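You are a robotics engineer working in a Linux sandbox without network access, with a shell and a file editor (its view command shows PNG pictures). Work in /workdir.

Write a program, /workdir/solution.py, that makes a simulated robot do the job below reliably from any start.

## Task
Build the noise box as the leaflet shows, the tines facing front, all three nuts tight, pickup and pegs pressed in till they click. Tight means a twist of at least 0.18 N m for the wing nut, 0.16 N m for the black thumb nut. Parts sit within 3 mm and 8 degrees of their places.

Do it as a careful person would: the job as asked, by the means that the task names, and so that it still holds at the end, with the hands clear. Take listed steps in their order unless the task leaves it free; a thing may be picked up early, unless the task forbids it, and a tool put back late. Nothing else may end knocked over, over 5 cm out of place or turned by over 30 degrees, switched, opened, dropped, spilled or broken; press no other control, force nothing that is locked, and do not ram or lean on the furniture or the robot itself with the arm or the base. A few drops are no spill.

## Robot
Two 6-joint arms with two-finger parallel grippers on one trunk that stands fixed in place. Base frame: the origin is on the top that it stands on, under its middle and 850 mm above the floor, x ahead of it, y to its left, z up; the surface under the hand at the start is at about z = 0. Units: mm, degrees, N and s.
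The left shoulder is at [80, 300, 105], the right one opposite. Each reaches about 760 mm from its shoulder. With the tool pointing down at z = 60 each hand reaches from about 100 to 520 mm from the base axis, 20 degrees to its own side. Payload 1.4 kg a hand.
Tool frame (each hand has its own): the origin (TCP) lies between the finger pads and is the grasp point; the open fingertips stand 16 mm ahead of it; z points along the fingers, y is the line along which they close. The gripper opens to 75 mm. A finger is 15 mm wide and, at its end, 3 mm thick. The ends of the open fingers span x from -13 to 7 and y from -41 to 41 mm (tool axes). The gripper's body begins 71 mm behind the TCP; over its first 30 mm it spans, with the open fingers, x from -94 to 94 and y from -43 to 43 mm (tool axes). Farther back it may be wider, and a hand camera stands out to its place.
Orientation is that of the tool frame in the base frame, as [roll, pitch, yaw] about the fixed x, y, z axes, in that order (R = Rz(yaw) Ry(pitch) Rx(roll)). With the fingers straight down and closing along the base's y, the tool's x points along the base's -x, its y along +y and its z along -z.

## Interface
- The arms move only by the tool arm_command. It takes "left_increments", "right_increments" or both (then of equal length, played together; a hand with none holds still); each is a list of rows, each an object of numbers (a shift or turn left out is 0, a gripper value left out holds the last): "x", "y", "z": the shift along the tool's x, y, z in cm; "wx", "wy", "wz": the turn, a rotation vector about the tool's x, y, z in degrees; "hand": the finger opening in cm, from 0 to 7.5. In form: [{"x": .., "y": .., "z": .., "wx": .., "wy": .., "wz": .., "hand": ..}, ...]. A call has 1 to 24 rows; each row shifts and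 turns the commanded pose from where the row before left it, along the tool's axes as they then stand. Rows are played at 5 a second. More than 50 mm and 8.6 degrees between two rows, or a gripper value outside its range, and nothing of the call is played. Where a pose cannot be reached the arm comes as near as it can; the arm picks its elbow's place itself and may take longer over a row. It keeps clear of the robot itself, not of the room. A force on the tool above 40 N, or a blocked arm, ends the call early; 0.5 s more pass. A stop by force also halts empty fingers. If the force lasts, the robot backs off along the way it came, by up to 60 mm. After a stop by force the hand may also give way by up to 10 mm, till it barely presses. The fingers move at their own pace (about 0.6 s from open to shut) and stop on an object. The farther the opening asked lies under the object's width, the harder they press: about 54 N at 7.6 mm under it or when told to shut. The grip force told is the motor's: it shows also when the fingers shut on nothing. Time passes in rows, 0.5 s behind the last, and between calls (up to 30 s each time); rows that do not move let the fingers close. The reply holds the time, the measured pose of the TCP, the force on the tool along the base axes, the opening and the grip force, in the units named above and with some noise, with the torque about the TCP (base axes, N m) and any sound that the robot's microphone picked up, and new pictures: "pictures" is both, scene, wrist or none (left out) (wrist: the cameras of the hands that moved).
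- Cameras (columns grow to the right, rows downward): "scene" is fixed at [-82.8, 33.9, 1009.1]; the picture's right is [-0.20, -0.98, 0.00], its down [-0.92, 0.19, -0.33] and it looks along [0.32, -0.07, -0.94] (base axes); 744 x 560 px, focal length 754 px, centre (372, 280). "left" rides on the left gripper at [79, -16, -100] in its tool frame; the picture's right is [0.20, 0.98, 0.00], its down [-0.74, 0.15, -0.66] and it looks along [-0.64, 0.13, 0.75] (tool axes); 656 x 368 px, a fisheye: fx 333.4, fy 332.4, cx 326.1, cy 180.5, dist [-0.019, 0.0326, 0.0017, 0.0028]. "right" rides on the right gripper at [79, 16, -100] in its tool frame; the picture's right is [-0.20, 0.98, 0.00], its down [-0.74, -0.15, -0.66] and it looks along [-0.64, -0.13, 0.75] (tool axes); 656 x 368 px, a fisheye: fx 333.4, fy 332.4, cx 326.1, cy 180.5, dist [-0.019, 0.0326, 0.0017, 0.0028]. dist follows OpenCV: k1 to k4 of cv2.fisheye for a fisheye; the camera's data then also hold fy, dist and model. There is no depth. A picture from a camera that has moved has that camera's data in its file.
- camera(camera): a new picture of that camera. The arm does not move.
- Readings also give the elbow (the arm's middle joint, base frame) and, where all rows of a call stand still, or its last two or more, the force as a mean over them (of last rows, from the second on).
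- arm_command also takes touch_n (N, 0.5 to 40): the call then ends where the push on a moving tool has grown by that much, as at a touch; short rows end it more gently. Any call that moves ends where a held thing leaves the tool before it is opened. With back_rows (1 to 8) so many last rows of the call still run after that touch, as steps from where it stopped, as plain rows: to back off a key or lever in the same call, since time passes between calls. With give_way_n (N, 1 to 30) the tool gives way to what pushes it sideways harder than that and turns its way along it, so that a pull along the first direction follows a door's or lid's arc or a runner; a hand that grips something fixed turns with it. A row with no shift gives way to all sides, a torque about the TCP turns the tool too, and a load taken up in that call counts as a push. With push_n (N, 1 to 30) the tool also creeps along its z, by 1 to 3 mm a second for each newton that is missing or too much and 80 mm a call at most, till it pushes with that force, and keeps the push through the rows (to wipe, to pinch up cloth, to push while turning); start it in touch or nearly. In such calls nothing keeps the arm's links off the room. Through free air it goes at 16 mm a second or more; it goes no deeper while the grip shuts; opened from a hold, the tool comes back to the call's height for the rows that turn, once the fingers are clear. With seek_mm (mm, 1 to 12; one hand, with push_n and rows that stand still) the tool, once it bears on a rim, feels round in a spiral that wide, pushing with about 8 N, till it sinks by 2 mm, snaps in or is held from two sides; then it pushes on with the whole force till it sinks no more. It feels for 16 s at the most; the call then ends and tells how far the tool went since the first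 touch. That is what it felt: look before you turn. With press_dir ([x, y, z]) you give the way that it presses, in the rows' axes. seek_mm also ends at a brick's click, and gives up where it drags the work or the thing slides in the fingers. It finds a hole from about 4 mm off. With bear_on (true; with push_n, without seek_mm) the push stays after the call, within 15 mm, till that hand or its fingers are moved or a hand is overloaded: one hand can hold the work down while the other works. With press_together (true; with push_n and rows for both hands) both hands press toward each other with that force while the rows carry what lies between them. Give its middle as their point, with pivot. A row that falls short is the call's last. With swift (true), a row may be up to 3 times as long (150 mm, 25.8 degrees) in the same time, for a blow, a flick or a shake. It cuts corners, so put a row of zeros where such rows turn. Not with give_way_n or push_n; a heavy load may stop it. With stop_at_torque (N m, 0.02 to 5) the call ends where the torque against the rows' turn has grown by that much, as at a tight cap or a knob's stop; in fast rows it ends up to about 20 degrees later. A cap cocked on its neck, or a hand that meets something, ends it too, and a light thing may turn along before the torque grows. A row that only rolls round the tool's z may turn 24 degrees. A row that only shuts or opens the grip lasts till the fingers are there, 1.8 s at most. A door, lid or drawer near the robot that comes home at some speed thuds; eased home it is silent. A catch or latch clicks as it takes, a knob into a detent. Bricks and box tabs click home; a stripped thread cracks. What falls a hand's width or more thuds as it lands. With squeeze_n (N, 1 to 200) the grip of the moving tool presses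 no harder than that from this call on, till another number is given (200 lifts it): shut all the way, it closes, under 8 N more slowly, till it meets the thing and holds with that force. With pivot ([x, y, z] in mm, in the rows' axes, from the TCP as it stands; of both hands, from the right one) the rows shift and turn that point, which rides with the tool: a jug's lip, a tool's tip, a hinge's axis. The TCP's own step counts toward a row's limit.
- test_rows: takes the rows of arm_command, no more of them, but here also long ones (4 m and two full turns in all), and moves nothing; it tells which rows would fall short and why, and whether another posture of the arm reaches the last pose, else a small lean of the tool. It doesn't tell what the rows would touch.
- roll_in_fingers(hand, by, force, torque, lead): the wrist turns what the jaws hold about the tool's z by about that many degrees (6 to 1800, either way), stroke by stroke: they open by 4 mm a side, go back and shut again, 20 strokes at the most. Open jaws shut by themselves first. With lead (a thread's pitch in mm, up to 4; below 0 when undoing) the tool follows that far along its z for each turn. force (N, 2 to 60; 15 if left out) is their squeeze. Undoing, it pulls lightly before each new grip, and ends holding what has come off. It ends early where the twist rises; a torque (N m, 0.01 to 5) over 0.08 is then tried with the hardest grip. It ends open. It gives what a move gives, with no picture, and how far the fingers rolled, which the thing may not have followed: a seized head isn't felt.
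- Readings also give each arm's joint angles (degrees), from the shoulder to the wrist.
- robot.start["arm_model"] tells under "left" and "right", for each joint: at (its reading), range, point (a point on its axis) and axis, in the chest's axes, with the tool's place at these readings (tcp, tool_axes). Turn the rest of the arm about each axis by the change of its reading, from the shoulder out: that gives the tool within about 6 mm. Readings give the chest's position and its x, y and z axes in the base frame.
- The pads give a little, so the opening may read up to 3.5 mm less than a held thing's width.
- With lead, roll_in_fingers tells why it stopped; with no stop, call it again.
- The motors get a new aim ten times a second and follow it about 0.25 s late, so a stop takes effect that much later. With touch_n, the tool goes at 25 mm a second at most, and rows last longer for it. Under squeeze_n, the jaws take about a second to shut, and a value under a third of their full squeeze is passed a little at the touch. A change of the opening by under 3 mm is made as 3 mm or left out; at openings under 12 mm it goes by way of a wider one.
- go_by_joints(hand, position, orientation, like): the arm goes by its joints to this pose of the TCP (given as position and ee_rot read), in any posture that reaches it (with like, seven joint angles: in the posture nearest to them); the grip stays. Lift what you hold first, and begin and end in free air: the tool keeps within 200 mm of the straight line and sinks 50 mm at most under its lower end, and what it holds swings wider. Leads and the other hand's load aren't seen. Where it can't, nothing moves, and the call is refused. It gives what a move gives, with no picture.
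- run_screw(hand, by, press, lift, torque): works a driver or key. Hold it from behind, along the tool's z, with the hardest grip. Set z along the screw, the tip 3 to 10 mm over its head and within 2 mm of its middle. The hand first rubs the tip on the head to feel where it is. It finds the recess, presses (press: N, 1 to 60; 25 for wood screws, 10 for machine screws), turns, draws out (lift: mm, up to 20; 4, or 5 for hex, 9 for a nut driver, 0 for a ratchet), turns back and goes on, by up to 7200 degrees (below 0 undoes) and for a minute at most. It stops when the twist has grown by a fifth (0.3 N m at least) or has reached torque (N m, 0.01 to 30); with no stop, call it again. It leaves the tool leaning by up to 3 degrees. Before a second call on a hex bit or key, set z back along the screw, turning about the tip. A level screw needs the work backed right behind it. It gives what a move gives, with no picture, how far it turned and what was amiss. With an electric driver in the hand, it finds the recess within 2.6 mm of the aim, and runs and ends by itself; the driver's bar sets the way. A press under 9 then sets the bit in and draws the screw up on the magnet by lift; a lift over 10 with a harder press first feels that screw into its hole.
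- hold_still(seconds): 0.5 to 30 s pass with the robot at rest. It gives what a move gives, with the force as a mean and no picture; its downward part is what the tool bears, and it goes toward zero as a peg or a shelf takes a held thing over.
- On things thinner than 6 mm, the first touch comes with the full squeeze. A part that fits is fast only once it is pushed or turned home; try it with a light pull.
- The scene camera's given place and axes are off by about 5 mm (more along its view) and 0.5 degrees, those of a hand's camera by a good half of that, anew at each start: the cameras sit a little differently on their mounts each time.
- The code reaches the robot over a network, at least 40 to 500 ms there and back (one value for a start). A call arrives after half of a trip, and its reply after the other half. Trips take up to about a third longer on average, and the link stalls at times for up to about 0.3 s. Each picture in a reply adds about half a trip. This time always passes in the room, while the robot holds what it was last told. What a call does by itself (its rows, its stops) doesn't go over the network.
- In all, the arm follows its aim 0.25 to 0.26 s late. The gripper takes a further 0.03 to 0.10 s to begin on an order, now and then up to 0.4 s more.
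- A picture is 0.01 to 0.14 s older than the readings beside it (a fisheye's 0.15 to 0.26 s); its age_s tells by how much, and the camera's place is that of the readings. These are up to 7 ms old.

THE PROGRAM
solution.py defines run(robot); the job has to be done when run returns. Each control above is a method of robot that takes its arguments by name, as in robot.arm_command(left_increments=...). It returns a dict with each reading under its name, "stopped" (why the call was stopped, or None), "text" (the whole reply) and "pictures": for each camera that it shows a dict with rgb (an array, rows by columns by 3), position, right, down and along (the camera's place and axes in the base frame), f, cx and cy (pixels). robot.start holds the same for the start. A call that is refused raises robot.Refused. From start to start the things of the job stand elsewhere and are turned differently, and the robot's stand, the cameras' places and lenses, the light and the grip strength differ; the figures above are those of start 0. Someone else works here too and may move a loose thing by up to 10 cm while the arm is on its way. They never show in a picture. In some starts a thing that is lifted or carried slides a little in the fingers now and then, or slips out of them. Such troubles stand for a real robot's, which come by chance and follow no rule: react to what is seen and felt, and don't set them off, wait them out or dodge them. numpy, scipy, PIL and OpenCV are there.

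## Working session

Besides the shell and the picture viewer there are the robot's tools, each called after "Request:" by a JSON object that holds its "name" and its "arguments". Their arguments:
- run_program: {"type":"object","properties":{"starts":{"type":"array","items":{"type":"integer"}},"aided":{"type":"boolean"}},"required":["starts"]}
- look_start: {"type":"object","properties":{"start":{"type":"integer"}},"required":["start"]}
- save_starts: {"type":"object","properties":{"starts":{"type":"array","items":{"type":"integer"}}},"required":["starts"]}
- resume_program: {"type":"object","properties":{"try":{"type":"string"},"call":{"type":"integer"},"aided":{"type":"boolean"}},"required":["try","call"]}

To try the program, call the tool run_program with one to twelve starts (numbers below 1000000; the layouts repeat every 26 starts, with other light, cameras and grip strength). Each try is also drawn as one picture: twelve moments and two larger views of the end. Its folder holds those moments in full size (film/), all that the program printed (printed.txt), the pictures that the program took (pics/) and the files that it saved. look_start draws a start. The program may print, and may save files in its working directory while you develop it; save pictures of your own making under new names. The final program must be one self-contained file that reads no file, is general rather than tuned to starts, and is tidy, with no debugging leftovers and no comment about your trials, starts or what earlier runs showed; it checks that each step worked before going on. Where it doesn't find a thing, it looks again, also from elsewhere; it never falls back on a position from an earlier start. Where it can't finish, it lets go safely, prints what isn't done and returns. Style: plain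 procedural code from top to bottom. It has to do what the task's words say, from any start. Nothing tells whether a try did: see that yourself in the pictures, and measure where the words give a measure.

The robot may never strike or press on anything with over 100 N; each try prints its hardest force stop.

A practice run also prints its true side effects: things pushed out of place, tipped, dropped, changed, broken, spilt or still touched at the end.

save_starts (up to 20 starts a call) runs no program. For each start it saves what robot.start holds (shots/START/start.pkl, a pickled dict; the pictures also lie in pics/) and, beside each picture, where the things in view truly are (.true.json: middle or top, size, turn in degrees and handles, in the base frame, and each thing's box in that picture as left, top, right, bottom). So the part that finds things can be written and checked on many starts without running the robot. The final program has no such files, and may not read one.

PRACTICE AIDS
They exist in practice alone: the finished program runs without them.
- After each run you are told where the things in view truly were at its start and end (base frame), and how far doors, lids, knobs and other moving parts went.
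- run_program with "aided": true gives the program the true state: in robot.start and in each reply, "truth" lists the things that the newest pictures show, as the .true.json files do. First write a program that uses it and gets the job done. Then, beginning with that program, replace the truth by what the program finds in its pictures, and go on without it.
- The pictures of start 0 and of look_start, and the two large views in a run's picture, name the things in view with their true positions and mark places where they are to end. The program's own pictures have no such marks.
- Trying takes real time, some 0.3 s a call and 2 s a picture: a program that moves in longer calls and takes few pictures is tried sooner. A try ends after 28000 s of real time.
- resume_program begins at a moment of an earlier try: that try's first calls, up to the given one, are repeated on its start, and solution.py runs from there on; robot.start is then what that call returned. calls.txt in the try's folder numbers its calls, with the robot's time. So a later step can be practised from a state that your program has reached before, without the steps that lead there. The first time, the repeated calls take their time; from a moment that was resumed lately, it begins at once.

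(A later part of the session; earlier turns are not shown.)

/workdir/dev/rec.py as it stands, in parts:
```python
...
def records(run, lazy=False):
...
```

Request:
{"name": "run_program", "arguments": {"starts": [3,6,13,17], "aided": true}}

```text
start 3: the program ran to its end; ended at 598 s after 259 calls; force stops 0; side effects: none; picture: runs/020_start3/film.png
truly, at the start (base frame, mm): noise box body middle [232.0, 4.0, 55.0], turned -98.0 degrees; walnut bridge middle [408.0, -264.0, 5.0], turned -112.0 degrees; tine comb middle [404.0, 125.0, 5.0], turned -71.0 degrees; long black sleeve middle [89.0, -121.0, 15.0], turned -70.0 degrees; large bell middle [217.0, -316.0, 12.0], turned -125.0 degrees; short white sleeve middle [231.0, -246.0, 11.0], turned -97.0 degrees; small bell middle [339.0, -266.0, 10.0], turned -88.0 degrees; wing nut middle [417.0, 24.0, 9.0], turned -34.0 degrees; wing nut middle [402.0, -62.0, 9.0], turned 11.0 degrees; orange pickup middle [409.0, -145.0, 11.0], turned -88.0 degrees; black thumb nut middle [363.0, -166.0, 5.0], turned -82.0 degrees; short spring peg middle [239.0, 231.0, 36.0], turned -86.0 degrees; long spring peg middle [279.0, 277.0, 50.0], turned -86.0 degrees; red tone peg middle [192.0, 272.0, 35.0], turned -86.0 degrees; yellow tone peg middle [282.0, 233.0, 43.0], turned -86.0 degrees; green tone peg middle [195.0, 228.0, 51.0], turned -86.0 degrees
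truly, at the end (base frame, mm): noise box body middle [232.0, 4.0, 55.0], turned -98.0 degrees; walnut bridge middle [229.0, 73.0, 48.0], turned -98.0 degrees; tine comb middle [206.0, 77.0, 57.0], turned -98.0 degrees; long black sleeve middle [89.0, -121.0, 15.0], turned -70.0 degrees; large bell middle [217.0, -316.0, 12.0], turned -125.0 degrees; short white sleeve middle [231.0, -246.0, 11.0], turned -97.0 degrees; small bell middle [339.0, -266.0, 10.0], turned -88.0 degrees; wing nut middle [233.0, 103.0, 70.0], turned 22.0 degrees; wing nut middle [402.0, -62.0, 9.0], turned 11.0 degrees; orange pickup middle [409.0, -145.0, 11.0], turned -88.0 degrees; black thumb nut middle [363.0, -166.0, 5.0], turned -82.0 degrees; short spring peg middle [239.0, 231.0, 36.0], turned -86.0 degrees; long spring peg middle [279.0, 277.0, 50.0], turned -86.0 degrees; red tone peg middle [192.0, 272.0, 35.0], turned -86.0 degrees; yellow tone peg middle [282.0, 233.0, 43.0], turned -86.0 degrees; green tone peg middle [195.0, 228.0, 51.0], turned -86.0 degrees
  !! call 209 arm_command stopped in row 14 (left hand): the torque grew by the amount asked; the commanded pose is now the measured one []
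  !! call 223 arm_command stopped in row 3 (left hand): the torque grew by the amount asked; the commanded pose is now the measured one []
FAILED the fingers do not get round the right wing nut

start 6: the program ran to its end; ended at 1226 s after 485 calls; force stops 0; side effects: none; picture: runs/020_start6/film.png
truly, at the start (base frame, mm): noise box body middle [272.0, 15.0, 55.0], turned -90.0 degrees; walnut bridge middle [431.0, -280.0, 5.0], turned -90.0 degrees; tine comb middle [449.0, 58.0, 5.0], turned -89.0 degrees; long black sleeve middle [264.0, -177.0, 15.0], turned -119.0 degrees; large bell middle [166.0, -298.0, 12.0], turned -84.0 degrees; short white sleeve middle [196.0, -204.0, 11.0], turned -65.0 degrees; small bell middle [338.0, -284.0, 10.0], turned -104.0 degrees; wing nut middle [402.0, -33.0, 9.0], turned -7.0 degrees; wing nut middle [463.0, -25.0, 9.0], turned 36.0 degrees; orange pickup middle [383.0, -163.0, 11.0], turned -70.0 degrees; black thumb nut middle [272.0, -279.0, 5.0], turned -130.0 degrees; short spring peg middle [363.0, 203.0, 36.0], turned -75.0 degrees; long spring peg middle [392.0, 258.0, 51.0], turned -75.0 degrees; red tone peg middle [309.0, 234.0, 35.0], turned -75.0 degrees; yellow tone peg middle [406.0, 214.0, 43.0], turned -75.0 degrees; green tone peg middle [321.0, 191.0, 51.0], turned -75.0 degrees
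truly, at the end (base frame, mm): noise box body middle [271.0, 14.0, 55.0], turned -90.0 degrees; walnut bridge middle [259.0, 82.0, 48.0], turned 90.0 degrees; tine comb middle [235.0, 82.0, 57.0], turned -90.0 degrees; long black sleeve middle [243.0, -72.0, 58.0], turned -60.0 degrees; large bell middle [166.0, -298.0, 12.0], turned -84.0 degrees; short white sleeve middle [196.0, -204.0, 11.0], turned -65.0 degrees; small bell middle [338.0, -284.0, 10.0], turned -104.0 degrees; wing nut middle [259.0, 112.0, 70.0], turned 29.0 degrees; wing nut middle [259.0, 52.0, 70.0], turned 116.0 degrees; orange pickup middle [241.0, 0.0, 44.0], turned 3.0 degrees; black thumb nut middle [272.0, -279.0, 5.0], turned -130.0 degrees; short spring peg middle [363.0, 203.0, 36.0], turned -75.0 degrees; long spring peg middle [394.0, 257.0, 50.0], turned -76.0 degrees; red tone peg middle [309.0, 234.0, 35.0], turned -75.0 degrees; yellow tone peg middle [406.0, 214.0, 43.0], turned -75.0 degrees; green tone peg middle [321.0, 191.0, 51.0], turned -75.0 degrees
  !! call 238 arm_command stopped in row 13 (left hand): the torque grew by the amount asked; the commanded pose is now the measured one []
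  !! call 253 arm_command stopped in row 3 (left hand): the torque grew by the amount asked; the commanded pose is now the measured one []
  !! call 396 arm_command stopped in row 17 (right hand): the torque grew by the amount asked; the commanded pose is now the measured one []
  !! call 407 arm_command stopped in row 3 (right hand): the torque grew by the amount asked; the commanded pose is now the measured one []
FAILED the black sleeve is not seen on its seat

start 13: the program ran to its end; ended at 159 s after 67 calls; force stops 0; side effects: none; picture: runs/020_start13/film.png
truly, at the start (base frame, mm): noise box body middle [203.0, -24.0, 55.0], turned -98.0 degrees; walnut bridge middle [452.0, -285.0, 5.0], turned -84.0 degrees; tine comb middle [367.0, 68.0, 5.0], turned -113.0 degrees; long black sleeve middle [201.0, -206.0, 15.0], turned -85.0 degrees; large bell middle [233.0, -297.0, 12.0], turned -99.0 degrees; short white sleeve middle [325.0, -134.0, 11.0], turned -89.0 degrees; small bell middle [329.0, -280.0, 10.0], turned -57.0 degrees; wing nut middle [392.0, -52.0, 9.0], turned 1.0 degrees; wing nut middle [384.0, -143.0, 9.0], turned 2.0 degrees; orange pickup middle [339.0, -84.0, 11.0], turned -92.0 degrees; black thumb nut middle [367.0, -197.0, 5.0], turned -111.0 degrees; short spring peg middle [240.0, 208.0, 36.0], turned -68.0 degrees; long spring peg middle [264.0, 265.0, 50.0], turned -68.0 degrees; red tone peg middle [183.0, 232.0, 35.0], turned -68.0 degrees; yellow tone peg middle [281.0, 225.0, 43.0], turned -68.0 degrees; green tone peg middle [199.0, 192.0, 51.0], turned -68.0 degrees
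truly, at the end (base frame, mm): noise box body middle [203.0, -24.0, 55.0], turned -98.0 degrees; walnut bridge middle [201.0, 45.0, 48.0], turned 82.0 degrees; tine comb middle [367.0, 68.0, 5.0], turned -113.0 degrees; long black sleeve middle [201.0, -206.0, 15.0], turned -85.0 degrees; large bell middle [233.0, -297.0, 12.0], turned -99.0 degrees; short white sleeve middle [325.0, -134.0, 11.0], turned -89.0 degrees; small bell middle [329.0, -280.0, 10.0], turned -57.0 degrees; wing nut middle [392.0, -52.0, 9.0], turned 1.0 degrees; wing nut middle [384.0, -143.0, 9.0], turned 2.0 degrees; orange pickup middle [339.0, -84.0, 11.0], turned -92.0 degrees; black thumb nut middle [367.0, -197.0, 5.0], turned -111.0 degrees; short spring peg middle [240.0, 208.0, 36.0], turned -68.0 degrees; long spring peg middle [264.0, 265.0, 50.0], turned -68.0 degrees; red tone peg middle [183.0, 232.0, 35.0], turned -68.0 degrees; yellow tone peg middle [281.0, 225.0, 43.0], turned -68.0 degrees; green tone peg middle [199.0, 192.0, 51.0], turned -68.0 degrees
FAILED the bridge is not down on its seat

start 17: the program ran to its end; ended at 1110 s after 444 calls; force stops 0; side effects: nb box is still touched; nb pickup is still touched; picture: runs/020_start17/film.png
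truly, at the start (base frame, mm): noise box body middle [215.0, -33.0, 55.0], turned -108.0 degrees; walnut bridge middle [386.0, -333.0, 5.0], turned -76.0 degrees; tine comb middle [398.0, 61.0, 5.0], turned -97.0 degrees; long black sleeve middle [137.0, -235.0, 15.0], turned -115.0 degrees; large bell middle [217.0, -289.0, 12.0], turned -65.0 degrees; short white sleeve middle [224.0, -211.0, 11.0], turned -98.0 degrees; small bell middle [319.0, -341.0, 10.0], turned -93.0 degrees; wing nut middle [414.0, -38.0, 9.0], turned -46.0 degrees; wing nut middle [388.0, -122.0, 9.0], turned 14.0 degrees; orange pickup middle [387.0, -196.0, 11.0], turned -97.0 degrees; black thumb nut middle [296.0, -228.0, 5.0], turned -99.0 degrees; short spring peg middle [268.0, 231.0, 36.0], turned -54.0 degrees; long spring peg middle [277.0, 293.0, 50.0], turned -54.0 degrees; red tone peg middle [206.0, 240.0, 35.0], turned -54.0 degrees; yellow tone peg middle [303.0, 257.0, 43.0], turned -54.0 degrees; green tone peg middle [232.0, 205.0, 51.0], turned -54.0 degrees
truly, at the end (base frame, mm): noise box body middle [215.0, -32.0, 55.0], turned -108.0 degrees; walnut bridge middle [225.0, 35.0, 48.0], turned 72.0 degrees; tine comb middle [202.0, 44.0, 57.0], turned -108.0 degrees; long black sleeve middle [137.0, -235.0, 15.0], turned -115.0 degrees; large bell middle [217.0, -289.0, 12.0], turned -65.0 degrees; short white sleeve middle [224.0, -211.0, 11.0], turned -98.0 degrees; small bell middle [319.0, -341.0, 10.0], turned -93.0 degrees; wing nut middle [234.0, 64.0, 70.0], turned 7.0 degrees; wing nut middle [215.0, 7.0, 70.0], turned -16.0 degrees; orange pickup middle [182.0, -36.0, 44.0], turned -37.0 degrees; black thumb nut middle [296.0, -228.0, 5.0], turned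 -99.0 degrees; short spring peg middle [268.0, 231.0, 36.0], turned -54.0 degrees; long spring peg middle [277.0, 293.0, 50.0], turned -54.0 degrees; red tone peg middle [206.0, 240.0, 35.0], turned -54.0 degrees; yellow tone peg middle [303.0, 257.0, 43.0], turned -54.0 degrees; green tone peg middle [232.0, 205.0, 51.0], turned -54.0 degrees
  !! call 218 arm_command stopped in row 14 (left hand): the torque grew by the amount asked; the commanded pose is now the measured one []
  !! call 229 arm_command stopped in row 3 (left hand): the torque grew by the amount asked; the commanded pose is now the measured one []
  !! call 374 arm_command stopped in row 18 (right hand): the torque grew by the amount asked; the commanded pose is now the measured one []
  !! call 384 arm_command stopped in row 3 (right hand): the torque grew by the amount asked; the commanded pose is now the measured one []
FAILED the pickup does not click
```

```bash
cd /workdir; cat runs/020_start13/log.txt | cut -c1-200
```

```text
[3 9s]  travel left True [283.4 297.6 342.0]
[6 17s]  travel right True [283.2 -299.5 342.8]
[7 22s]  travel left True [241.0 6.0 229.2]
[12 26s]   see box True 0.83/1.59 141 [-4.1 -8.6 10.9 0.3 0.4 3.7]
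[13 32s]  travel left True [222.7 64.4 207.7]
[14 32s]   see box True 0.93/1.84 246 [0.2 -1.2 2.0 -0.3 0.1 -0.0]
[14 32s]   notice bridge [453.4 -288.6 -0.0] new; comb [388.5 56.1 -0.0] new; left wing nut [385.2 -146.4 -0.0] new; right wing nut [392.4 -55.1 -0.0] new; pickup [339.7 -86.5 -0.0] new; large bell [2
[15 40s]  travel left True [253.4 -27.8 190.3]
[16 40s]   see box True 0.95/1.76 268 [-1.0 0.2 0.4 0.1 -0.3 -0.0]
[16 40s]   notice black sleeve [201.4 -207.7 -0.0] new
[17 45s]  travel left True [249.1 38.3 171.3]
[18 45s]   see box True 0.91/1.59 356 [0.8 -1.0 -0.2 0.2 -0.0 -0.2]
[18 45s]   notice 
[19 52s]  travel left True [280.8 298.7 344.9]
[20 56s]  travel right True [226.2 -69.3 225.1]
[25 61s]   see box True 0.77/1.48 185 [4.8 -5.8 9.7 2.7 -1.8 -1.7]
[26 66s]  travel right True [189.2 -115.4 210.0]
[27 66s]   see box True 0.81/1.47 265 [0.1 -0.6 -0.1 -0.3 0.0 0.3]
[27 66s]   notice large bell [226.1 -297.7 -0.0] moved 8; black sleeve [194.7 -206.8 -0.0] moved 7; stand [226.0 226.1 -0.0] new
[28 73s]  travel right True [242.4 -43.6 189.3]
[29 73s]   see box True 0.87/1.57 274 [-0.1 1.7 1.7 0.2 -0.1 -0.1]
[29 73s]   notice leaflet [457.9 5.7 -0.0] moved 16
[30 80s]  travel right True [227.2 -98.3 173.6]
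[31 80s]   see box True 0.91/1.67 345 [-0.0 -1.6 -0.8 0.2 -0.1 0.4]
[31 80s]   notice leaflet [464.3 2.8 -0.0] moved 7; pickup [334.1 -81.6 -0.0] moved 7; small bell [322.8 -277.6 0.0] moved 8; thumb nut [361.9 -195.4 -0.0] moved 8
[32 88s]  travel right True [281.1 -294.8 344.0]
[32 88s] STATE 32 before bridge
[32 88s] PLAN bridge ('right', 'tilt 8', 180)
[33 92s]  travel right True [448.4 -285.7 71.5]
[34 92s]   notice bridge [444.7 -271.1 -0.0] moved 20; large bell [231.4 -285.2 -0.0] moved 14; small bell [326.4 -267.6 -0.0] moved 11
[34 92s] PLAN bridge ('right', 'tilt 8', 180)
[35 96s]  travel right True [445.3 -271.7 69.4]
[36 96s]   notice 
[36 96s]   see bridge True 0.83/1.76 164 [1.9 -0.4 -3.2 -0.6 -1.5 0.1]
[38 101s]   see bridge True 0.92/1.90 214 [1.9 -0.5 -4.7 -0.6 0.1 -0.2]
[39 104s]  glide True [-0.8 -2.0 -1.1 0.1 0.4 -0.3]
[40 104s]   see bridge True 0.86/1.84 215 [1.3 -0.3 -2.7 -0.2 -0.0 -0.1]
[44 114s]  settle True 4 [0.1 0.2 0.9 -0.3 -0.3 -0.4]
[45 114s]   see bridge True 0.86/1.84 227 [0.8 0.0 -1.6 0.0 -0.2 0.1]
[48 120s]  glide True [-0.4 0.1 4.7 0.0 -0.7 -0.0]
[49 120s]   load True 0.82/1.79 153 [-1.0 0.1 -0.2 -0.7 0.9 -0.1] rel [-280.2 -295.3 -23.9 1.0 2.4 -165.0] open 18.9 F [-0.1 -0.3 -0.1]
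[51 131s]  travel right True [196.1 49.7 96.2]
[52 131s]   see box True 0.99/1.93 296 [1.0 -0.8 1.2 0.1 -0.1 -0.2]
[52 131s]   load True 0.86/1.47 161 [0.1 -0.1 -0.0 -0.1 -0.1 0.1] rel [1.7 -2.7 33.7 0.2 0.7 -0.6] open 18.9 F [0.3 1.2 0.0]
[54 136s]  settle True 2 [0.8 1.0 -0.2 0.7 -1.1 0.2]
[55 136s]   see box True 1.00/1.95 296 [0.1 -0.6 0.1 0.0 -0.1 -0.1]
[55 136s]   load True 0.87/1.44 162 [0.0 -0.0 -0.0 -0.1 -0.0 -0.0] rel [-0.3 0.1 34.7 0.5 -0.6 -0.2] open 18.9 F [0.1 -0.2 -0.6]
[57 141s]  settle True 2 [0.0 0.3 -0.2 0.5 -0.9 0.0]
[58 141s]   see box True 1.00/1.96 296 [-0.2 -0.3 0.1 0.1 0.0 -0.1]
[58 141s]   load True 0.84/1.41 157 [0.0 -0.0 -0.0 -0.1 0.0 -0.0] rel [0.1 -0.2 31.6 0.6 -0.2 -0.0] open 18.9 F [0.3 0.2 -1.0]
[59 145s]  dip 14.1 True
[60 145s]   see box True 1.00/2.00 297 [0.1 -0.2 -0.2 0.1 -0.1 -0.1]
[60 145s]   load True 0.82/1.32 153 [0.1 -0.0 -0.0 -0.0 -0.2 0.0] rel [-0.9 -0.2 20.9 1.0 1.3 -0.0] open 18.9 F [-0.4 -1.1 0.3]
[61 149s]  glide True [0.5 0.9 -4.7 0.4 -0.4 0.1]
[62 149s]   see box True 0.97/1.63 373 [-0.3 -0.9 -0.0 0.0 -0.0 0.0]
[62 149s]   load True 0.85/1.02 140 [-0.1 -0.0 -0.0 -0.0 0.2 0.0] rel [-1.5 -0.5 1.7 0.4 0.6 -0.1] open 18.9 F [0.2 1.4 2.6]
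[63 153s]  glide True [0.3 1.4 -8.3 0.2 -0.0 -0.1]
[64 153s]   see box True 0.95/1.60 369 [0.1 -0.5 -0.1 -0.0 -0.0 0.1]
[64 153s]   load True 0.87/1.00 142 [0.0 -0.0 -0.0 -0.0 0.5 -0.0] rel [-1.4 -0.5 1.4 -0.0 0.6 -0.0] open 18.9 F [-0.3 1.5 5.6]
[67 158s]   see box True 0.96/1.65 325 [-0.4 0.0 0.2 0.0 -0.0 0.0]
[67 158s]   mounted bridge True 0.76/1.39 158 z 7.8 yaw -180
[67 158s] TROUBLE the bridge is not down on its seat
[67 158s] STATE 67 failed
```

```bash
cd /workdir; tail -22 runs/020_start3/log.txt | cut -c1-200; echo; tail -42 runs/020_start6/log.txt | cut -c1-200; echo;  tail -42 runs/020_start17/log.txt | cut -c1-200
```

```text
[217 527s]   mounted left wing nut True 0.66/1.36 77 z 0.3 yaw 128
[221 535s]  settle True 4 [0.6 0.7 -0.3 -0.2 0.1 2.3]
[223 538s] STOP stopped in row 3 (left hand): the torque grew by the amount asked; the commanded pose is n
[229 544s]  turned left 29 True 7 Tz 0.43 box [237.9 -4.7 -1.7]
[232 548s]   see box True 0.93/1.72 371 [-0.6 0.4 -0.0 0.1 -0.1 0.1]
[232 548s]   mounted left wing nut True 0.68/1.59 52 z -0.2 yaw 119
[232 548s] STATE 232 before right wing nut
[232 548s] PLAN right wing nut ('right', 'tilt 0', 255)
[233 554s]  travel left True [293.8 293.0 361.2]
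[234 559s]  travel right True [414.5 -78.8 77.8]
[235 559s]   notice leaflet [477.0 -64.9 0.0] moved 7
[235 559s]   see right wing nut True 0.78/1.64 69 [-0.2 0.0 0.4 0.0 -0.1 0.0]
[237 562s]   see right wing nut True 0.73/1.62 80 [-0.0 0.3 -0.0 -0.0 0.0 -0.7]
[238 565s]  glide True [-3.3 -1.4 -6.0 -0.5 0.8 -0.1]
[239 565s]   see right wing nut True 0.78/1.61 93 [0.2 0.3 0.1 0.0 0.0 -0.3]
[245 576s]  settle False 6 [-1.5 -0.9 -2.1 0.2 -1.0 -0.2]
[246 576s]   see right wing nut True 0.77/1.58 95 [-0.4 0.4 0.3 0.1 0.0 -0.2]
[252 587s]  settle False 6 [-4.1 -2.4 -4.6 0.1 -0.8 0.0]
[253 587s]   see right wing nut True 0.81/1.61 101 [-0.3 -0.0 0.3 -0.0 0.1 -0.1]
[259 598s]  settle False 6 [-4.4 -2.6 -3.7 -0.2 -0.2 0.0]
[259 598s] TROUBLE the fingers do not get round the right wing nut
[259 598s] STATE 259 failed

[448 1157s] SOUND heard: snap F [0.3 -0.3 -0.2] [0.1 -0.7 20.0]
[450 1158s]   see box True 0.86/1.38 344 [-0.4 -0.4 -0.4 -0.0 0.1 0.1]
[450 1158s]   load True 0.92/1.92 80 [-0.0 0.0 0.0 0.0 0.6 0.0] rel [0.3 -0.3 0.1 -1.1 -0.8 0.2] open 32.3 F [0.8 -0.4 0.3]
[453 1163s]   see box True 0.89/1.53 297 [-0.9 -0.2 0.5 0.1 0.1 0.1]
[453 1163s]   mounted pickup True 0.91/1.81 86 z 0.7 yaw 165
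[453 1163s] STATE 453 before black sleeve
[453 1163s] PLAN black sleeve ('right', 'tilt 0', 150)
[455 1174s]  travel right True [253.6 -177.4 87.5]
[456 1174s]   see box True 0.88/1.25 391 [-0.8 -2.2 -0.5 -0.0 -0.0 0.2]
[456 1174s]   notice thumb nut [251.1 -283.7 0.0] moved 6; black sleeve [245.1 -181.4 0.0] moved 8
[456 1174s]   see black sleeve True 0.87/1.79 53 [-0.0 0.0 0.1 -0.0 0.0 -0.0]
[458 1178s]   see box True 0.90/1.10 375 [0.4 -0.3 -0.2 -0.0 -0.0 -0.1]
[458 1178s]   see black sleeve True 0.84/1.65 63 [-0.2 -0.3 -0.0 -0.0 -0.0 -0.0]
[459 1181s]  glide True [-0.6 0.1 -0.4 -0.2 -0.1 -0.1]
[460 1181s]   see box True 0.95/1.20 378 [-0.1 -0.3 0.4 -0.1 0.1 -0.1]
[460 1181s]   see black sleeve True 0.83/1.39 71 [-0.3 -0.0 -0.1 -0.0 0.0 -0.0]
[462 1185s]  settle True 2 [-0.1 -0.8 -0.4 0.8 0.1 -0.6]
[463 1185s]   see box True 0.95/1.20 379 [0.1 0.3 0.5 0.0 0.1 -0.0]
[463 1185s]   see black sleeve True 0.71/1.13 61 [0.0 -0.1 -0.0 -0.0 0.0 -0.0]
[465 1187s]   see box True 0.93/1.25 439 [0.1 0.1 0.3 0.0 0.0 -0.0]
[466 1190s]  glide True [0.7 0.2 1.5 0.1 -0.2 0.0]
[467 1190s]   see box True 0.93/1.21 441 [0.1 0.2 0.1 0.0 0.0 -0.1]
[467 1190s]   load True 0.79/1.72 41 [0.2 0.0 -0.0 0.2 -0.0 -0.0] rel [-80.6 -70.1 -20.6 -0.6 0.6 -57.9] open 13.8 F [0.1 -0.1 -1.3]
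[468 1196s]  travel right True [229.0 -75.4 161.4]
[469 1196s]   see box True 0.79/1.58 433 [-0.2 1.5 0.7 0.3 0.2 0.1]
[469 1196s]   load True 0.85/1.25 44 [-0.0 -0.0 -0.0 -0.0 -0.1 -0.0] rel [0.8 -1.2 87.5 -0.1 -0.4 -1.1] open 13.8 F [0.4 1.3 0.5]
[471 1200s]  settle True 2 [-0.4 -0.7 -0.6 0.4 -0.8 0.9]
[472 1200s]   see box True 0.79/1.61 417 [0.8 0.0 -0.3 0.2 0.0 -0.0]
[472 1200s]   load True 0.85/1.24 44 [0.0 -0.0 -0.0 -0.0 -0.1 -0.0] rel [0.6 0.4 82.5 0.3 -1.1 -0.9] open 13.8 F [-0.7 -0.2 -0.7]
[477 1211s]  settle True 5 [-0.0 -0.1 0.4 1.2 -0.7 2.9]
[478 1211s]   see box True 0.83/1.65 450 [-0.2 -0.1 0.7 0.4 0.3 -0.0]
[478 1211s]   load True 0.83/1.33 43 [0.0 -0.0 -0.0 -0.0 -0.1 -0.0] rel [-0.4 -0.1 78.3 -0.1 0.3 -2.9] open 13.8 F [-0.1 -0.3 -0.6]
[479 1215s]  dip 12.8 True
[480 1215s]   see box True 0.89/1.78 483 [0.8 -0.3 -0.3 -0.0 0.4 0.0]
[480 1215s]   load True 0.79/1.25 41 [0.0 -0.0 -0.0 -0.0 -0.1 -0.0] rel [0.2 0.0 68.0 -0.0 2.4 -2.9] open 13.8 F [-0.5 -1.2 -0.2]
[481 1221s]  glide True [-1.7 -0.1 -2.3 0.4 -0.2 0.2]
[482 1221s]   see box True 0.93/1.59 638 [-0.1 0.9 -0.2 0.1 -0.2 -0.1]
[482 1221s]   load True 0.73/0.92 11 [-0.0 0.0 -0.0 0.0 -0.0 0.0] rel [0.2 -0.8 -0.7 0.0 0.4 -0.1] open 13.8 F [0.8 0.1 1.8]
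[485 1226s]   see box True 0.81/1.66 497 [0.5 -0.5 0.3 -0.0 -0.1 0.1]
[485 1226s]   mounted black sleeve False 0.44/0.90 16 z -0.7 yaw 150
[485 1226s] TROUBLE the black sleeve is not seen on its seat
[485 1226s] STATE 485 failed

[365 960s]  turned right 185 False 2 Tz 0.04 box [222.0 -26.5 3.4]
[369 972s]   see box True 0.96/1.69 386 [-0.2 0.0 -0.1 0.0 0.0 -0.1]
[369 972s]   mounted right wing nut True 0.72/1.23 88 z 0.6 yaw 54
[371 976s]  settle True 2 [-0.5 0.3 -0.6 0.0 -0.2 0.6]
[374 988s] STOP stopped in row 18 (right hand): the torque grew by the amount asked; the commanded pose is
[375 989s]  turned right 179 False 3 Tz 0.07 box [222.0 -26.5 3.4]
[379 1001s]   see box True 0.95/1.69 378 [-0.2 -0.4 0.0 0.0 0.0 0.2]
[379 1001s]   mounted right wing nut True 0.72/1.26 88 z 0.2 yaw -125
[382 1007s]  settle True 3 [-0.1 -0.0 0.6 0.4 -0.0 -0.6]
[384 1010s] STOP stopped in row 3 (right hand): the torque grew by the amount asked; the commanded pose is 
[410 1046s]  turned right 150 True 27 Tz 0.43 box [221.8 -26.4 3.5]
[413 1050s]   see box True 0.91/1.72 516 [-1.0 -1.3 0.1 0.2 0.1 -0.1]
[413 1050s]   mounted right wing nut True 0.61/1.32 58 z 0.5 yaw 92
[413 1050s] STATE 413 before pickup
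[413 1050s] PLAN pickup ('right', 'tilt 8', 165)
[414 1057s]  travel right True [401.1 -177.5 82.6]
[415 1057s]   notice 
[415 1057s]   see pickup True 0.80/1.66 101 [-0.7 0.0 1.1 0.3 -0.1 -0.0]
[417 1061s]   see pickup True 0.89/1.64 126 [-0.2 -0.2 0.0 0.2 0.0 0.0]
[418 1064s]  glide True [-0.4 -0.7 -0.9 -0.3 0.1 0.1]
[419 1064s]   see pickup True 0.88/1.56 133 [-0.1 -0.3 -0.1 -0.0 -0.1 0.0]
[420 1066s]  settle True 1 [0.3 -0.4 0.3 -0.1 -0.3 0.1]
[421 1066s]   see pickup True 0.84/1.49 130 [0.3 0.1 -0.1 -0.0 -0.0 0.0]
[424 1071s]  glide True [1.0 0.3 2.9 0.2 -0.5 -0.1]
[425 1071s]   load True 0.90/1.25 115 [0.3 0.0 -0.2 0.2 -0.1 -0.0] rel [-20.7 -259.0 -12.1 0.3 0.4 -60.3] open 32.2 F [1.0 0.7 -0.7]
[426 1076s]  travel right True [190.6 -35.3 79.3]
[427 1076s]   see box True 0.85/1.50 322 [0.0 0.4 -0.2 -0.0 -0.1 0.1]
[427 1076s]   load True 0.95/1.57 121 [0.0 -0.0 0.0 0.0 -0.1 -0.0] rel [-0.8 -3.4 18.3 -0.6 0.4 -1.5] open 32.2 F [0.3 0.7 -1.1]
[429 1081s]  settle True 2 [-0.1 -0.1 -0.2 1.4 -1.4 -0.2]
[430 1081s]   see box True 0.85/1.53 301 [-0.5 0.8 -0.0 0.1 0.0 -0.1]
[430 1081s]   load True 0.96/1.57 123 [-0.0 -0.0 0.0 -0.0 -0.0 -0.0] rel [1.6 0.7 18.0 0.7 -0.0 0.3] open 32.2 F [-0.8 0.0 0.0]
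[434 1089s]  settle True 4 [0.3 0.3 0.1 -0.8 -0.2 0.9]
[435 1089s]   see box True 0.84/1.45 340 [-0.0 -0.2 -0.1 0.0 -0.0 0.2]
[435 1089s]   load True 0.94/1.49 120 [-0.0 -0.0 0.0 -0.1 -0.0 0.0] rel [1.1 0.0 14.4 0.6 -1.9 -1.0] open 32.2 F [0.5 -0.7 -0.6]
[436 1093s]  dip 14.4 True
[437 1093s]   see box True 0.85/1.41 328 [0.2 0.7 -0.3 0.1 -0.1 -0.1]
[437 1093s]   load True 0.93/1.84 87 [-0.1 -0.0 -0.0 -0.1 0.2 0.0] rel [0.1 -0.2 2.0 0.2 0.5 -1.1] open 32.2 F [0.3 -0.7 0.0]
[438 1096s]  glide True [0.2 -0.3 -3.8 -0.3 -0.0 0.4]
[439 1096s]   see box True 0.83/1.37 328 [-0.3 -0.6 -0.1 0.0 0.0 0.1]
[439 1096s]   load True 0.91/1.85 85 [-0.0 -0.0 -0.0 -0.1 0.1 0.0] rel [0.1 -0.1 0.8 0.1 -0.1 -0.5] open 32.2 F [0.1 -0.4 2.9]
[444 1110s] TROUBLE the pickup does not click
[444 1110s] STATE 444 failed
```

```bash
cd /workdir/dev; python3 - <<'E'
from rec import *
R=[r for r in records('020_start17') if r[0]!='mark']
for i in range(436,445):
    n,kw,d=R[i]
    if n!='camera': print(i,n,{k:v for k,v in kw.items() if 'incr' not in k}); print('   ',[l for l in d['text'].split('\n') if not l.startswith(('left','chest','right_elbow','right_joint'))])
    else: print(i,[t for t in d.get('truth',[]) if 'pickup' in t['name']])
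R=[r for r in records('020_start6') if r[0]!='mark']
for i in range(444,451):
    n,kw,d=R[i]
    if n!='camera': print(i,n,{k:v for k,v in kw.items() if 'incr' not in k}); print('   ',[l for l in d['text'].split('\n') if not l.startswith(('left','chest','right_elbow','right_joint'))])
    else: print(i,[t for t in d.get('truth',[]) if 'pickup' in t['name']])
E
```

```text
436 arm_command {}
    ['time_s: 1092.7', 'right_position: [188.6, -61.6, 63.6]', 'right_ee_rot: [176.1, 2.0, -112.7]', 'right_wrist_force: [0.3, -0.7, 0.0]', 'right_mean force: [-0.06, -0.43, 0.22]', 'right_wrist_torque: [-0.04, 0.0, -0.01]', 'right_opening: 32.2', 'right_finger_force: 56.0', "right joints allow a turn about the tool's z of: [130.0, -110.0]"]
437 [{'name': 'orange pickup', 'centre': [182.0, -37.0, 46.0], 'size': [34.0, 34.0, 21.0], 'yaw': -37.0, 'tilt': 0, 'foot_top_z': [35.0, 57.0]}]
438 arm_command {}
    ['time_s: 1095.7', 'right_position: [187.9, -61.5, 62.1]', 'right_ee_rot: [176.2, 2.8, -112.0]', 'right_wrist_force: [0.1, -0.4, 2.9]', 'right_wrist_torque: [-0.03, -0.02, 0.01]', 'right_opening: 32.2', 'right_finger_force: 55.8', "right joints allow a turn about the tool's z of: [130.0, -110.0]"]
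439 [{'name': 'orange pickup', 'centre': [182.0, -37.0, 45.0], 'size': [34.0, 34.0, 21.0], 'yaw': -37.0, 'tilt': 0, 'foot_top_z': [34.0, 55.0]}]
440 arm_command {'push_n': 12, 'press_dir': [0.047954328137406535, -0.06592336672563388, 0.9966717073000755]}
    ['time_s: 1099.4', 'right_position: [187.8, -61.0, 61.3]', 'right_ee_rot: [176.2, 3.0, -112.0]', 'right_wrist_force: [1.5, 0.0, 13.3]', 'right_mean force: [0.41, 0.55, 10.4]', 'right_wrist_torque: [-0.06, 0.03, 0.03]', 'right_opening: 32.2', 'right_finger_force: 56.2', "right joints allow a turn about the tool's z of: [130.0, -110.0]"]
441 arm_command {'push_n': 20, 'press_dir': [0.051740437707741414, -0.06586784030109344, 0.9964860032734435]}
    ['time_s: 1102.6', 'right_position: [187.8, -60.9, 60.4]', 'right_ee_rot: [176.4, 3.9, -112.0]', 'right_wrist_force: [-0.6, 0.0, 20.5]', 'right_mean force: [0.23, -0.18, 18.1]', 'right_wrist_torque: [-0.05, 0.06, 0.0]', 'right_opening: 32.2', 'right_finger_force: 56.1', "right joints allow a turn about the tool's z of: [130.0, -110.0]"]
442 arm_command {'push_n': 30, 'press_dir': [0.06912861794110964, -0.06263403216252207, 0.995639599552276]}
    ['time_s: 1105.8', 'right_position: [186.5, -63.1, 56.2]', 'right_ee_rot: [176.4, 4.0, -112.0]', 'right_wrist_force: [-0.7, -2.5, 29.3]', 'right_mean force: [-0.31, -1.9, 27.07]', 'right_wrist_torque: [-0.01, 0.3, 0.04]', 'right_opening: 32.2', 'right_finger_force: 56.2', "right joints allow a turn about the tool's z of: [130.0, -110.0]"]
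443 arm_command {'push_n': 30, 'press_dir': [0.0695959885504068, -0.062695609381841, 0.9956031633848555]}
    ['time_s: 1108.9', 'right_position: [186.4, -63.1, 55.6]', 'right_ee_rot: [176.4, 4.1, -112.0]', 'right_wrist_force: [-0.2, -3.5, 29.6]', 'right_mean force: [-0.53, -2.82, 29.73]', 'right_wrist_torque: [0.0, 0.36, 0.03]', 'right_opening: 32.2', 'right_finger_force: 56.0', "right joints allow a turn about the tool's z of: [130.0, -110.0]"]
444 go_by_joints {'hand': 'right', 'position': [187.01089806925665, -61.98236449163302, 56.80148135390422], 'orientation': [176.43512487278707, 4.35859387651477, -111.99879058393704]}
    ['time_s: 1110.0', 'right_position: [187.6, -61.8, 60.5]', 'right_ee_rot: [176.4, 5.0, -112.0]', 'right_wrist_force: [0.4, -0.2, 3.9]', 'right_wrist_torque: [0.0, 0.13, -0.02]', 'right_opening: 32.2', 'right_finger_force: 55.7']
444 [{'name': 'orange pickup', 'centre': [241.0, 0.0, 45.0], 'size': [34.0, 34.0, 21.0], 'yaw': 1.0, 'tilt': 3, 'foot_top_z': [34.0, 57.0]}]
445 arm_command {}
    ['time_s: 1149.9', 'right_position: [230.4, 18.6, 67.6]', 'right_ee_rot: [-177.7, 12.6, -104.1]', 'right_wrist_force: [0.2, -0.9, 2.5]', 'right_wrist_torque: [-0.03, 0.01, -0.02]', 'right_opening: 32.2', 'right_finger_force: 56.8', "right joints allow a turn about the tool's z of: [130.0, -110.0]"]
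446 [{'name': 'orange pickup', 'centre': [241.0, 1.0, 45.0], 'size': [34.0, 34.0, 21.0], 'yaw': 3.0, 'tilt': 1, 'foot_top_z': [34.0, 56.0]}]
447 arm_command {'push_n': 12, 'press_dir': [0.21853014581494237, 0.03930325972770309, 0.9750383731653214]}
    ['time_s: 1153.8', 'right_position: [230.3, 18.4, 66.5]', 'right_ee_rot: [-177.7, 13.1, -104.2]', 'right_wrist_force: [0.4, 0.5, 11.0]', 'right_mean force: [0.57, 0.89, 9.99]', 'right_wrist_torque: [-0.14, 0.13, 0.0]', 'right_opening: 32.2', 'right_finger_force: 56.6', "right joints allow a turn about the tool's z of: [130.0, -110.0]"]
448 arm_command {'push_n': 20, 'press_dir': [0.22672334087624268, 0.039328654813415034, 0.9731648285940477]}
    ['time_s: 1157.0', 'right_position: [229.6, 18.3, 64.5]', 'right_ee_rot: [-177.4, 14.1, -104.1]', 'right_wrist_force: [0.1, -0.7, 20.0]', 'right_mean force: [0.44, -0.29, 17.41]', 'right_wrist_torque: [-0.07, 0.4, 0.01]', 'right_opening: 32.3', 'right_finger_force: 57.5', "right joints allow a turn about the tool's z of: [130.0, -110.0]", 'heard: snap']
449 go_by_joints {'hand': 'right', 'position': [230.07263656084294, 19.309498660858893, 66.02274814625395], 'orientation': [-177.3656244262601, 14.403221302848749, -104.09580667111874]}
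    ['time_s: 1158.0', 'right_position: [229.9, 18.1, 66.5]', 'right_ee_rot: [-177.3, 14.2, -104.0]', 'right_wrist_force: [0.8, -0.4, 0.3]', 'right_wrist_torque: [0.03, 0.29, 0.04]', 'right_opening: 32.3', 'right_finger_force: 56.7']
450 [{'name': 'orange pickup', 'centre': [241.0, 0.0, 44.0], 'size': [34.0, 34.0, 21.0], 'yaw': 3.0, 'tilt': 1, 'foot_top_z': [33.0, 54.0]}]
```

```bash
cd /workdir/dev; python3 show.py 020_start3 3 420 235 239 246 253 253w 235w; cp ../v/a.png ../v/b.png 2>/dev/null || ls v; cat sheet.py
```

```text
import sys, cv2, numpy as np
def sheet(files, cols=3, out='/workdir/v/a.png', scale=1, crop=None, rot=False):
    ims = []
    for f in files:
        im = cv2.imread(f) if isinstance(f, str) else f
        if crop: im = im[crop[1]:crop[3], crop[0]:crop[2]]
        if rot: im = im[::-1, ::-1]
        im = cv2.resize(im, None, fx=scale, fy=scale, interpolation=cv2.INTER_CUBIC if scale >= 1 else cv2.INTER_AREA)
        if isinstance(f, str): cv2.putText(im, f.split('/')[-1][:-4], (3, 14), 0, .5, (0, 255, 255), 1)
        ims.append(im)
    H = max(i.shape[0] for i in ims); W = max(i.shape[1] for i in ims)
    ims = [np.pad(i, ((0, H - i.shape[0]), (0, W - i.shape[1]), (0, 0))) for i in ims]
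    while len(ims) % cols: ims.append(ims[0] * 0)
    cv2.imwrite(out, np.vstack([np.hstack(ims[i:i + cols]) for i in range(0, len(ims), cols)]))
if __name__ == '__main__':
    sheet(sys.argv[3:], int(sys.argv[1]), scale=float(sys.argv[2]))
```

View /workdir/v/a.png

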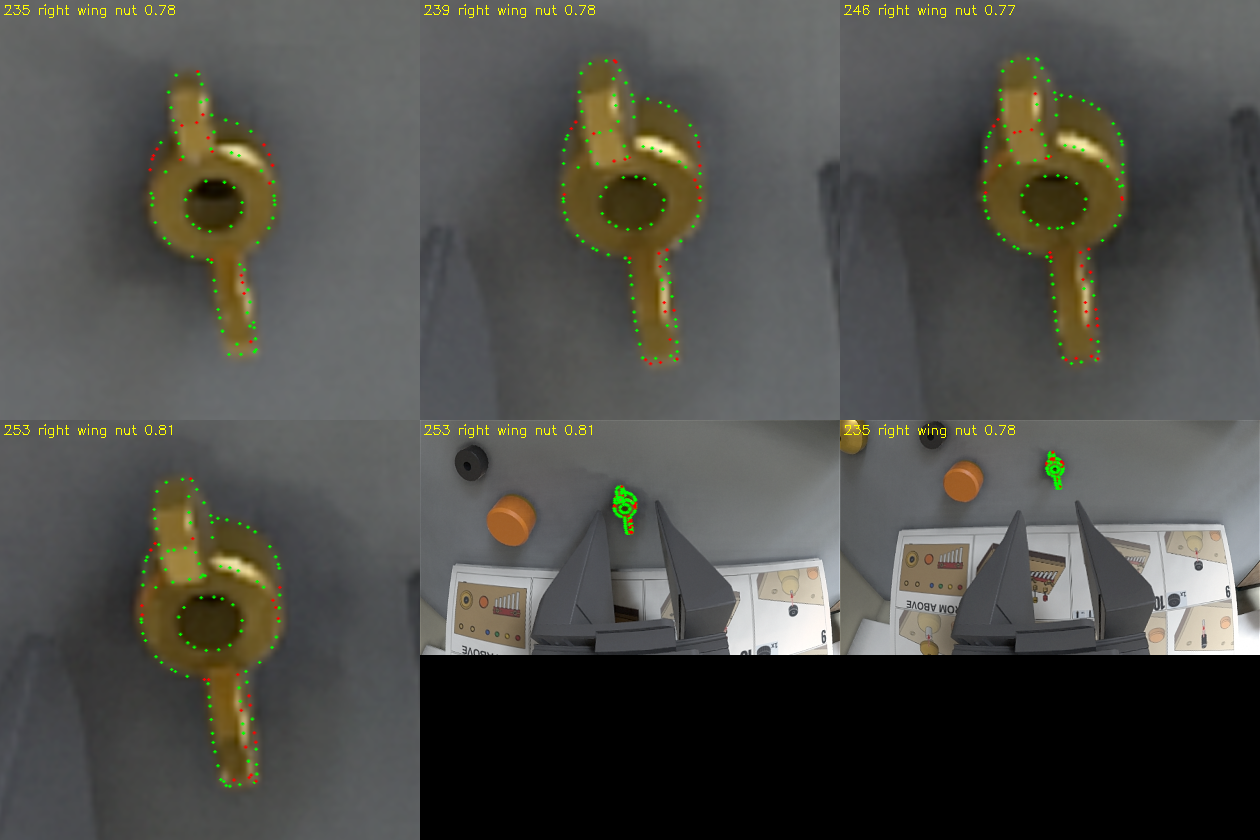

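```bash
cd /workdir/dev; python3 - <<'E'
from rec import *
R=[r for r in records('020_start3') if r[0]!='mark']
for i in range(234,260):
    n,kw,d=R[i]
    if n!='camera': print(i,n,d['right_position'],d['right_ee_rot'],d['right_wrist_force'],d['right_wrist_torque'],d['right_joint angles'])
print([t for t in R[253][2]['truth']])
E
python3 -c "
import cv2
im=cv2.imread('/workdir/runs/020_start3/film.png'); print(im.shape)"; ls /workdir/runs/020_start3/film
```

```text
234 arm_command [408.9, -68.2, 78.8] [178.5, 0.8, -169.1] [2.0, 0.5, 0.5] [-0.01, 0.0, -0.03] [31.1, 44.0, 0.0, 54.1, 80.6, 88.9, 20.2]
236 arm_command [406.7, -61.8, 49.7] [177.9, 0.4, -168.5] [-0.7, -0.9, 0.0] [-0.02, -0.03, 0.03] [31.7, 44.4, 0.0, 60.3, 74.3, 88.2, 20.3]
238 arm_command [406.0, -61.6, 27.2] [178.0, 0.3, -168.5] [0.0, 0.1, 0.1] [0.0, 0.04, -0.03] [31.8, 44.8, 0.0, 64.7, 69.6, 88.2, 20.3]
240 arm_command [404.3, -61.7, 22.0] [177.8, -0.1, -168.8] [-1.0, -0.7, -0.5] [0.02, -0.05, 0.0] [31.7, 44.8, 0.0, 65.9, 68.6, 87.9, 20.6]
241 arm_command [404.2, -62.9, 19.4] [178.1, -0.9, -168.7] [0.5, -0.5, -0.3] [0.02, 0.03, -0.02] [31.6, 45.8, 0.0, 64.9, 69.5, 87.9, 20.4]
242 arm_command [403.8, -63.1, 19.9] [178.1, -1.1, -168.7] [-1.5, -1.1, -0.5] [-0.01, -0.03, 0.0] [31.6, 45.8, 0.0, 64.7, 69.9, 87.9, 20.4]
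243 arm_command [404.5, -61.8, 22.1] [178.1, -0.8, -168.7] [-0.9, -0.5, -0.2] [0.0, 0.03, 0.03] [31.7, 45.8, 0.0, 64.2, 70.1, 88.0, 20.4]
244 arm_command [405.6, -61.7, 19.6] [178.2, -1.2, -168.6] [-0.2, 0.6, 0.3] [-0.01, 0.0, -0.01] [31.7, 46.7, 0.0, 63.3, 70.6, 87.9, 20.3]
245 arm_command [404.4, -62.7, 21.3] [178.4, -1.6, -168.6] [-1.3, -1.3, 0.0] [0.0, -0.03, -0.03] [31.6, 46.7, 0.0, 62.9, 71.4, 87.9, 20.2]
247 arm_command [403.8, -63.0, 17.7] [178.3, -1.3, -168.7] [2.1, 1.0, 0.1] [-0.03, 0.02, 0.02] [31.7, 46.1, 0.0, 64.6, 69.8, 87.9, 20.4]
248 arm_command [403.4, -62.7, 18.8] [178.3, -1.4, -169.0] [-1.7, -1.2, -1.7] [0.02, -0.01, -0.02] [31.7, 46.2, 0.0, 64.4, 70.1, 87.9, 20.7]
249 arm_command [403.8, -62.8, 19.9] [178.3, -1.4, -169.0] [-1.1, -0.7, -0.8] [0.0, 0.01, 0.02] [31.6, 46.2, 0.0, 64.2, 70.3, 87.9, 20.6]
250 arm_command [404.9, -62.1, 22.3] [178.2, -1.1, -168.8] [-1.9, -0.8, 0.0] [-0.02, -0.01, 0.0] [31.7, 46.2, 0.0, 63.5, 70.7, 87.9, 20.5]
251 arm_command [405.2, -61.0, 20.6] [178.3, -1.4, -168.7] [-2.7, -1.5, -2.0] [-0.04, -0.04, 0.05] [31.8, 47.0, 0.0, 62.6, 71.1, 87.9, 20.5]
252 arm_command [406.5, -60.5, 24.0] [178.3, -1.5, -168.7] [-2.3, -1.4, -0.4] [-0.02, -0.01, -0.01] [31.7, 47.2, 0.0, 61.4, 72.1, 87.9, 20.5]
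254 arm_command [404.0, -62.4, 18.0] [178.2, -1.3, -168.8] [0.1, 0.2, -0.2] [-0.03, -0.02, 0.02] [31.7, 46.3, 0.0, 64.3, 70.0, 87.9, 20.5]
255 arm_command [404.7, -62.2, 19.6] [178.2, -1.3, -169.0] [0.6, -0.3, -0.5] [0.0, 0.0, 0.01] [31.6, 46.3, 0.0, 63.9, 70.3, 87.9, 20.6]
256 arm_command [405.7, -62.0, 22.8] [178.2, -1.1, -168.8] [-2.6, -1.2, -0.7] [0.02, -0.01, 0.0] [31.6, 46.4, 0.0, 63.1, 70.9, 87.9, 20.4]
257 arm_command [407.6, -60.8, 23.3] [178.0, -0.6, -168.8] [0.2, 0.5, -0.1] [0.0, 0.01, 0.02] [31.6, 46.4, 0.0, 62.9, 70.6, 87.9, 20.5]
258 arm_command [407.0, -60.8, 23.1] [178.0, -0.8, -168.9] [-1.8, -1.5, -0.8] [0.03, -0.03, 0.02] [31.6, 46.4, 0.0, 62.9, 70.7, 87.9, 20.5]
259 arm_command [406.6, -60.9, 22.9] [178.1, -0.8, -168.9] [-3.0, -2.5, -0.7] [-0.01, -0.04, -0.02] [31.7, 46.4, 0.0, 62.9, 70.8, 87.9, 20.5]
[{'name': 'noise box body', 'centre': [232.0, 4.0, 55.0], 'size': [260.0, 160.0, 110.0], 'yaw': -98.0, 'tilt': 0, 'foot_top_z': [0.0, 110.0]}, {'name': 'walnut bridge', 'centre': [229.0, 73.0, 48.0], 'size': [88.0, 20.0, 10.0], 'yaw': -98.0, 'tilt': 0, 'foot_top_z': [43.0, 53.0]}, {'name': 'tine comb', 'centre': [206.0, 77.0, 57.0], 'size': [88.0, 66.0, 9.0], 'yaw': -98.0, 'tilt': 0, 'foot_top_z': [53.0, 62.0]}, {'name': 'long black sleeve', 'centre': [89.0, -121.0, 15.0], 'size': [15.0, 14.0, 30.0], 'yaw': -70.0, 'tilt': 0, 'foot_top_z': [0.0, 30.0]}, {'name': 'large bell', 'centre': [217.0, -316.0, 12.0], 'size': [56.0, 56.0, 24.0], 'yaw': -125.0, 'tilt': 0, 'foot_top_z': [0.0, 24.0]}, {'name': 'short white sleeve', 'centre': [231.0, -246.0, 11.0], 'size': [15.0, 14.0, 22.0], 'yaw': -97.0, 'tilt': 0, 'foot_top_z': [0.0, 22.0]}, {'name': 'small bell', 'centre': [339.0, -266.0, 10.0], 'size': [44.0, 44.0, 20.0], 'yaw': -88.0, 'tilt': 0, 'foot_top_z': [0.0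, 20.0]}, {'name': 'wing nut', 'centre': [233.0, 103.0, 70.0], 'size': [32.0, 13.0, 17.0], 'yaw': 22.0, 'tilt': 0, 'foot_top_z': [62.0, 79.0]}, {'name': 'wing nut', 'centre': [402.0, -62.0, 9.0], 'size': [32.0, 13.0, 17.0], 'yaw': 11.0, 'tilt': 0, 'foot_top_z': [0.0, 17.0]}, {'name': 'orange pickup', 'centre': [409.0, -145.0, 11.0], 'size': [34.0, 34.0, 21.0], 'yaw': -88.0, 'tilt': 0, 'foot_top_z': [0.0, 21.0]}, {'name': 'black thumb nut', 'centre': [363.0, -166.0, 5.0], 'size': [24.0, 23.0, 10.0], 'yaw': -82.0, 'tilt': 0, 'foot_top_z': [0.0, 10.0]}, {'name': 'short spring peg', 'centre': [239.0, 231.0, 36.0], 'size': [17.0, 17.0, 60.0], 'yaw': -86.0, 'tilt': 0, 'foot_top_z': [6.0, 66.0]}, {'name': 'long spring peg', 'centre': [279.0, 277.0, 50.0], 'size': [17.0, 17.0, 88.0], 'yaw': -86.0, 'tilt': 0, 'foot_top_z': [6.0, 94.0]}, {'name': 'red tone peg', 'centre': [192.0, 272.0, 35.0], 'size': [15.0, 15.0, 58.0], 'yaw': -86.0, 'tilt': 0, 'foot_top_z': [6.0, 64.0]}, {'name': 'yellow tone peg', 'centre': [282.0, 233.0, 43.0], 'size': [15.0, 15.0, 74.0], 'yaw': -86.0, 'tilt': 0, 'foot_top_z': [6.0, 80.0]}, {'name': 'green tone peg', 'centre': [195.0, 228.0, 51.0], 'size': [15.0, 15.0, 90.0], 'yaw': -86.0, 'tilt': 0, 'foot_top_z': [6.0, 96.0]}]
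(1000, 1280, 3)
00_0s.png
01_28s.png
02_54s.png
03_78s.png
04_110s.png
05_141s.png
06_190s.png
07_249s.png
08_314s.png
09_393s.png
10_493s.png
11_598s.png
```

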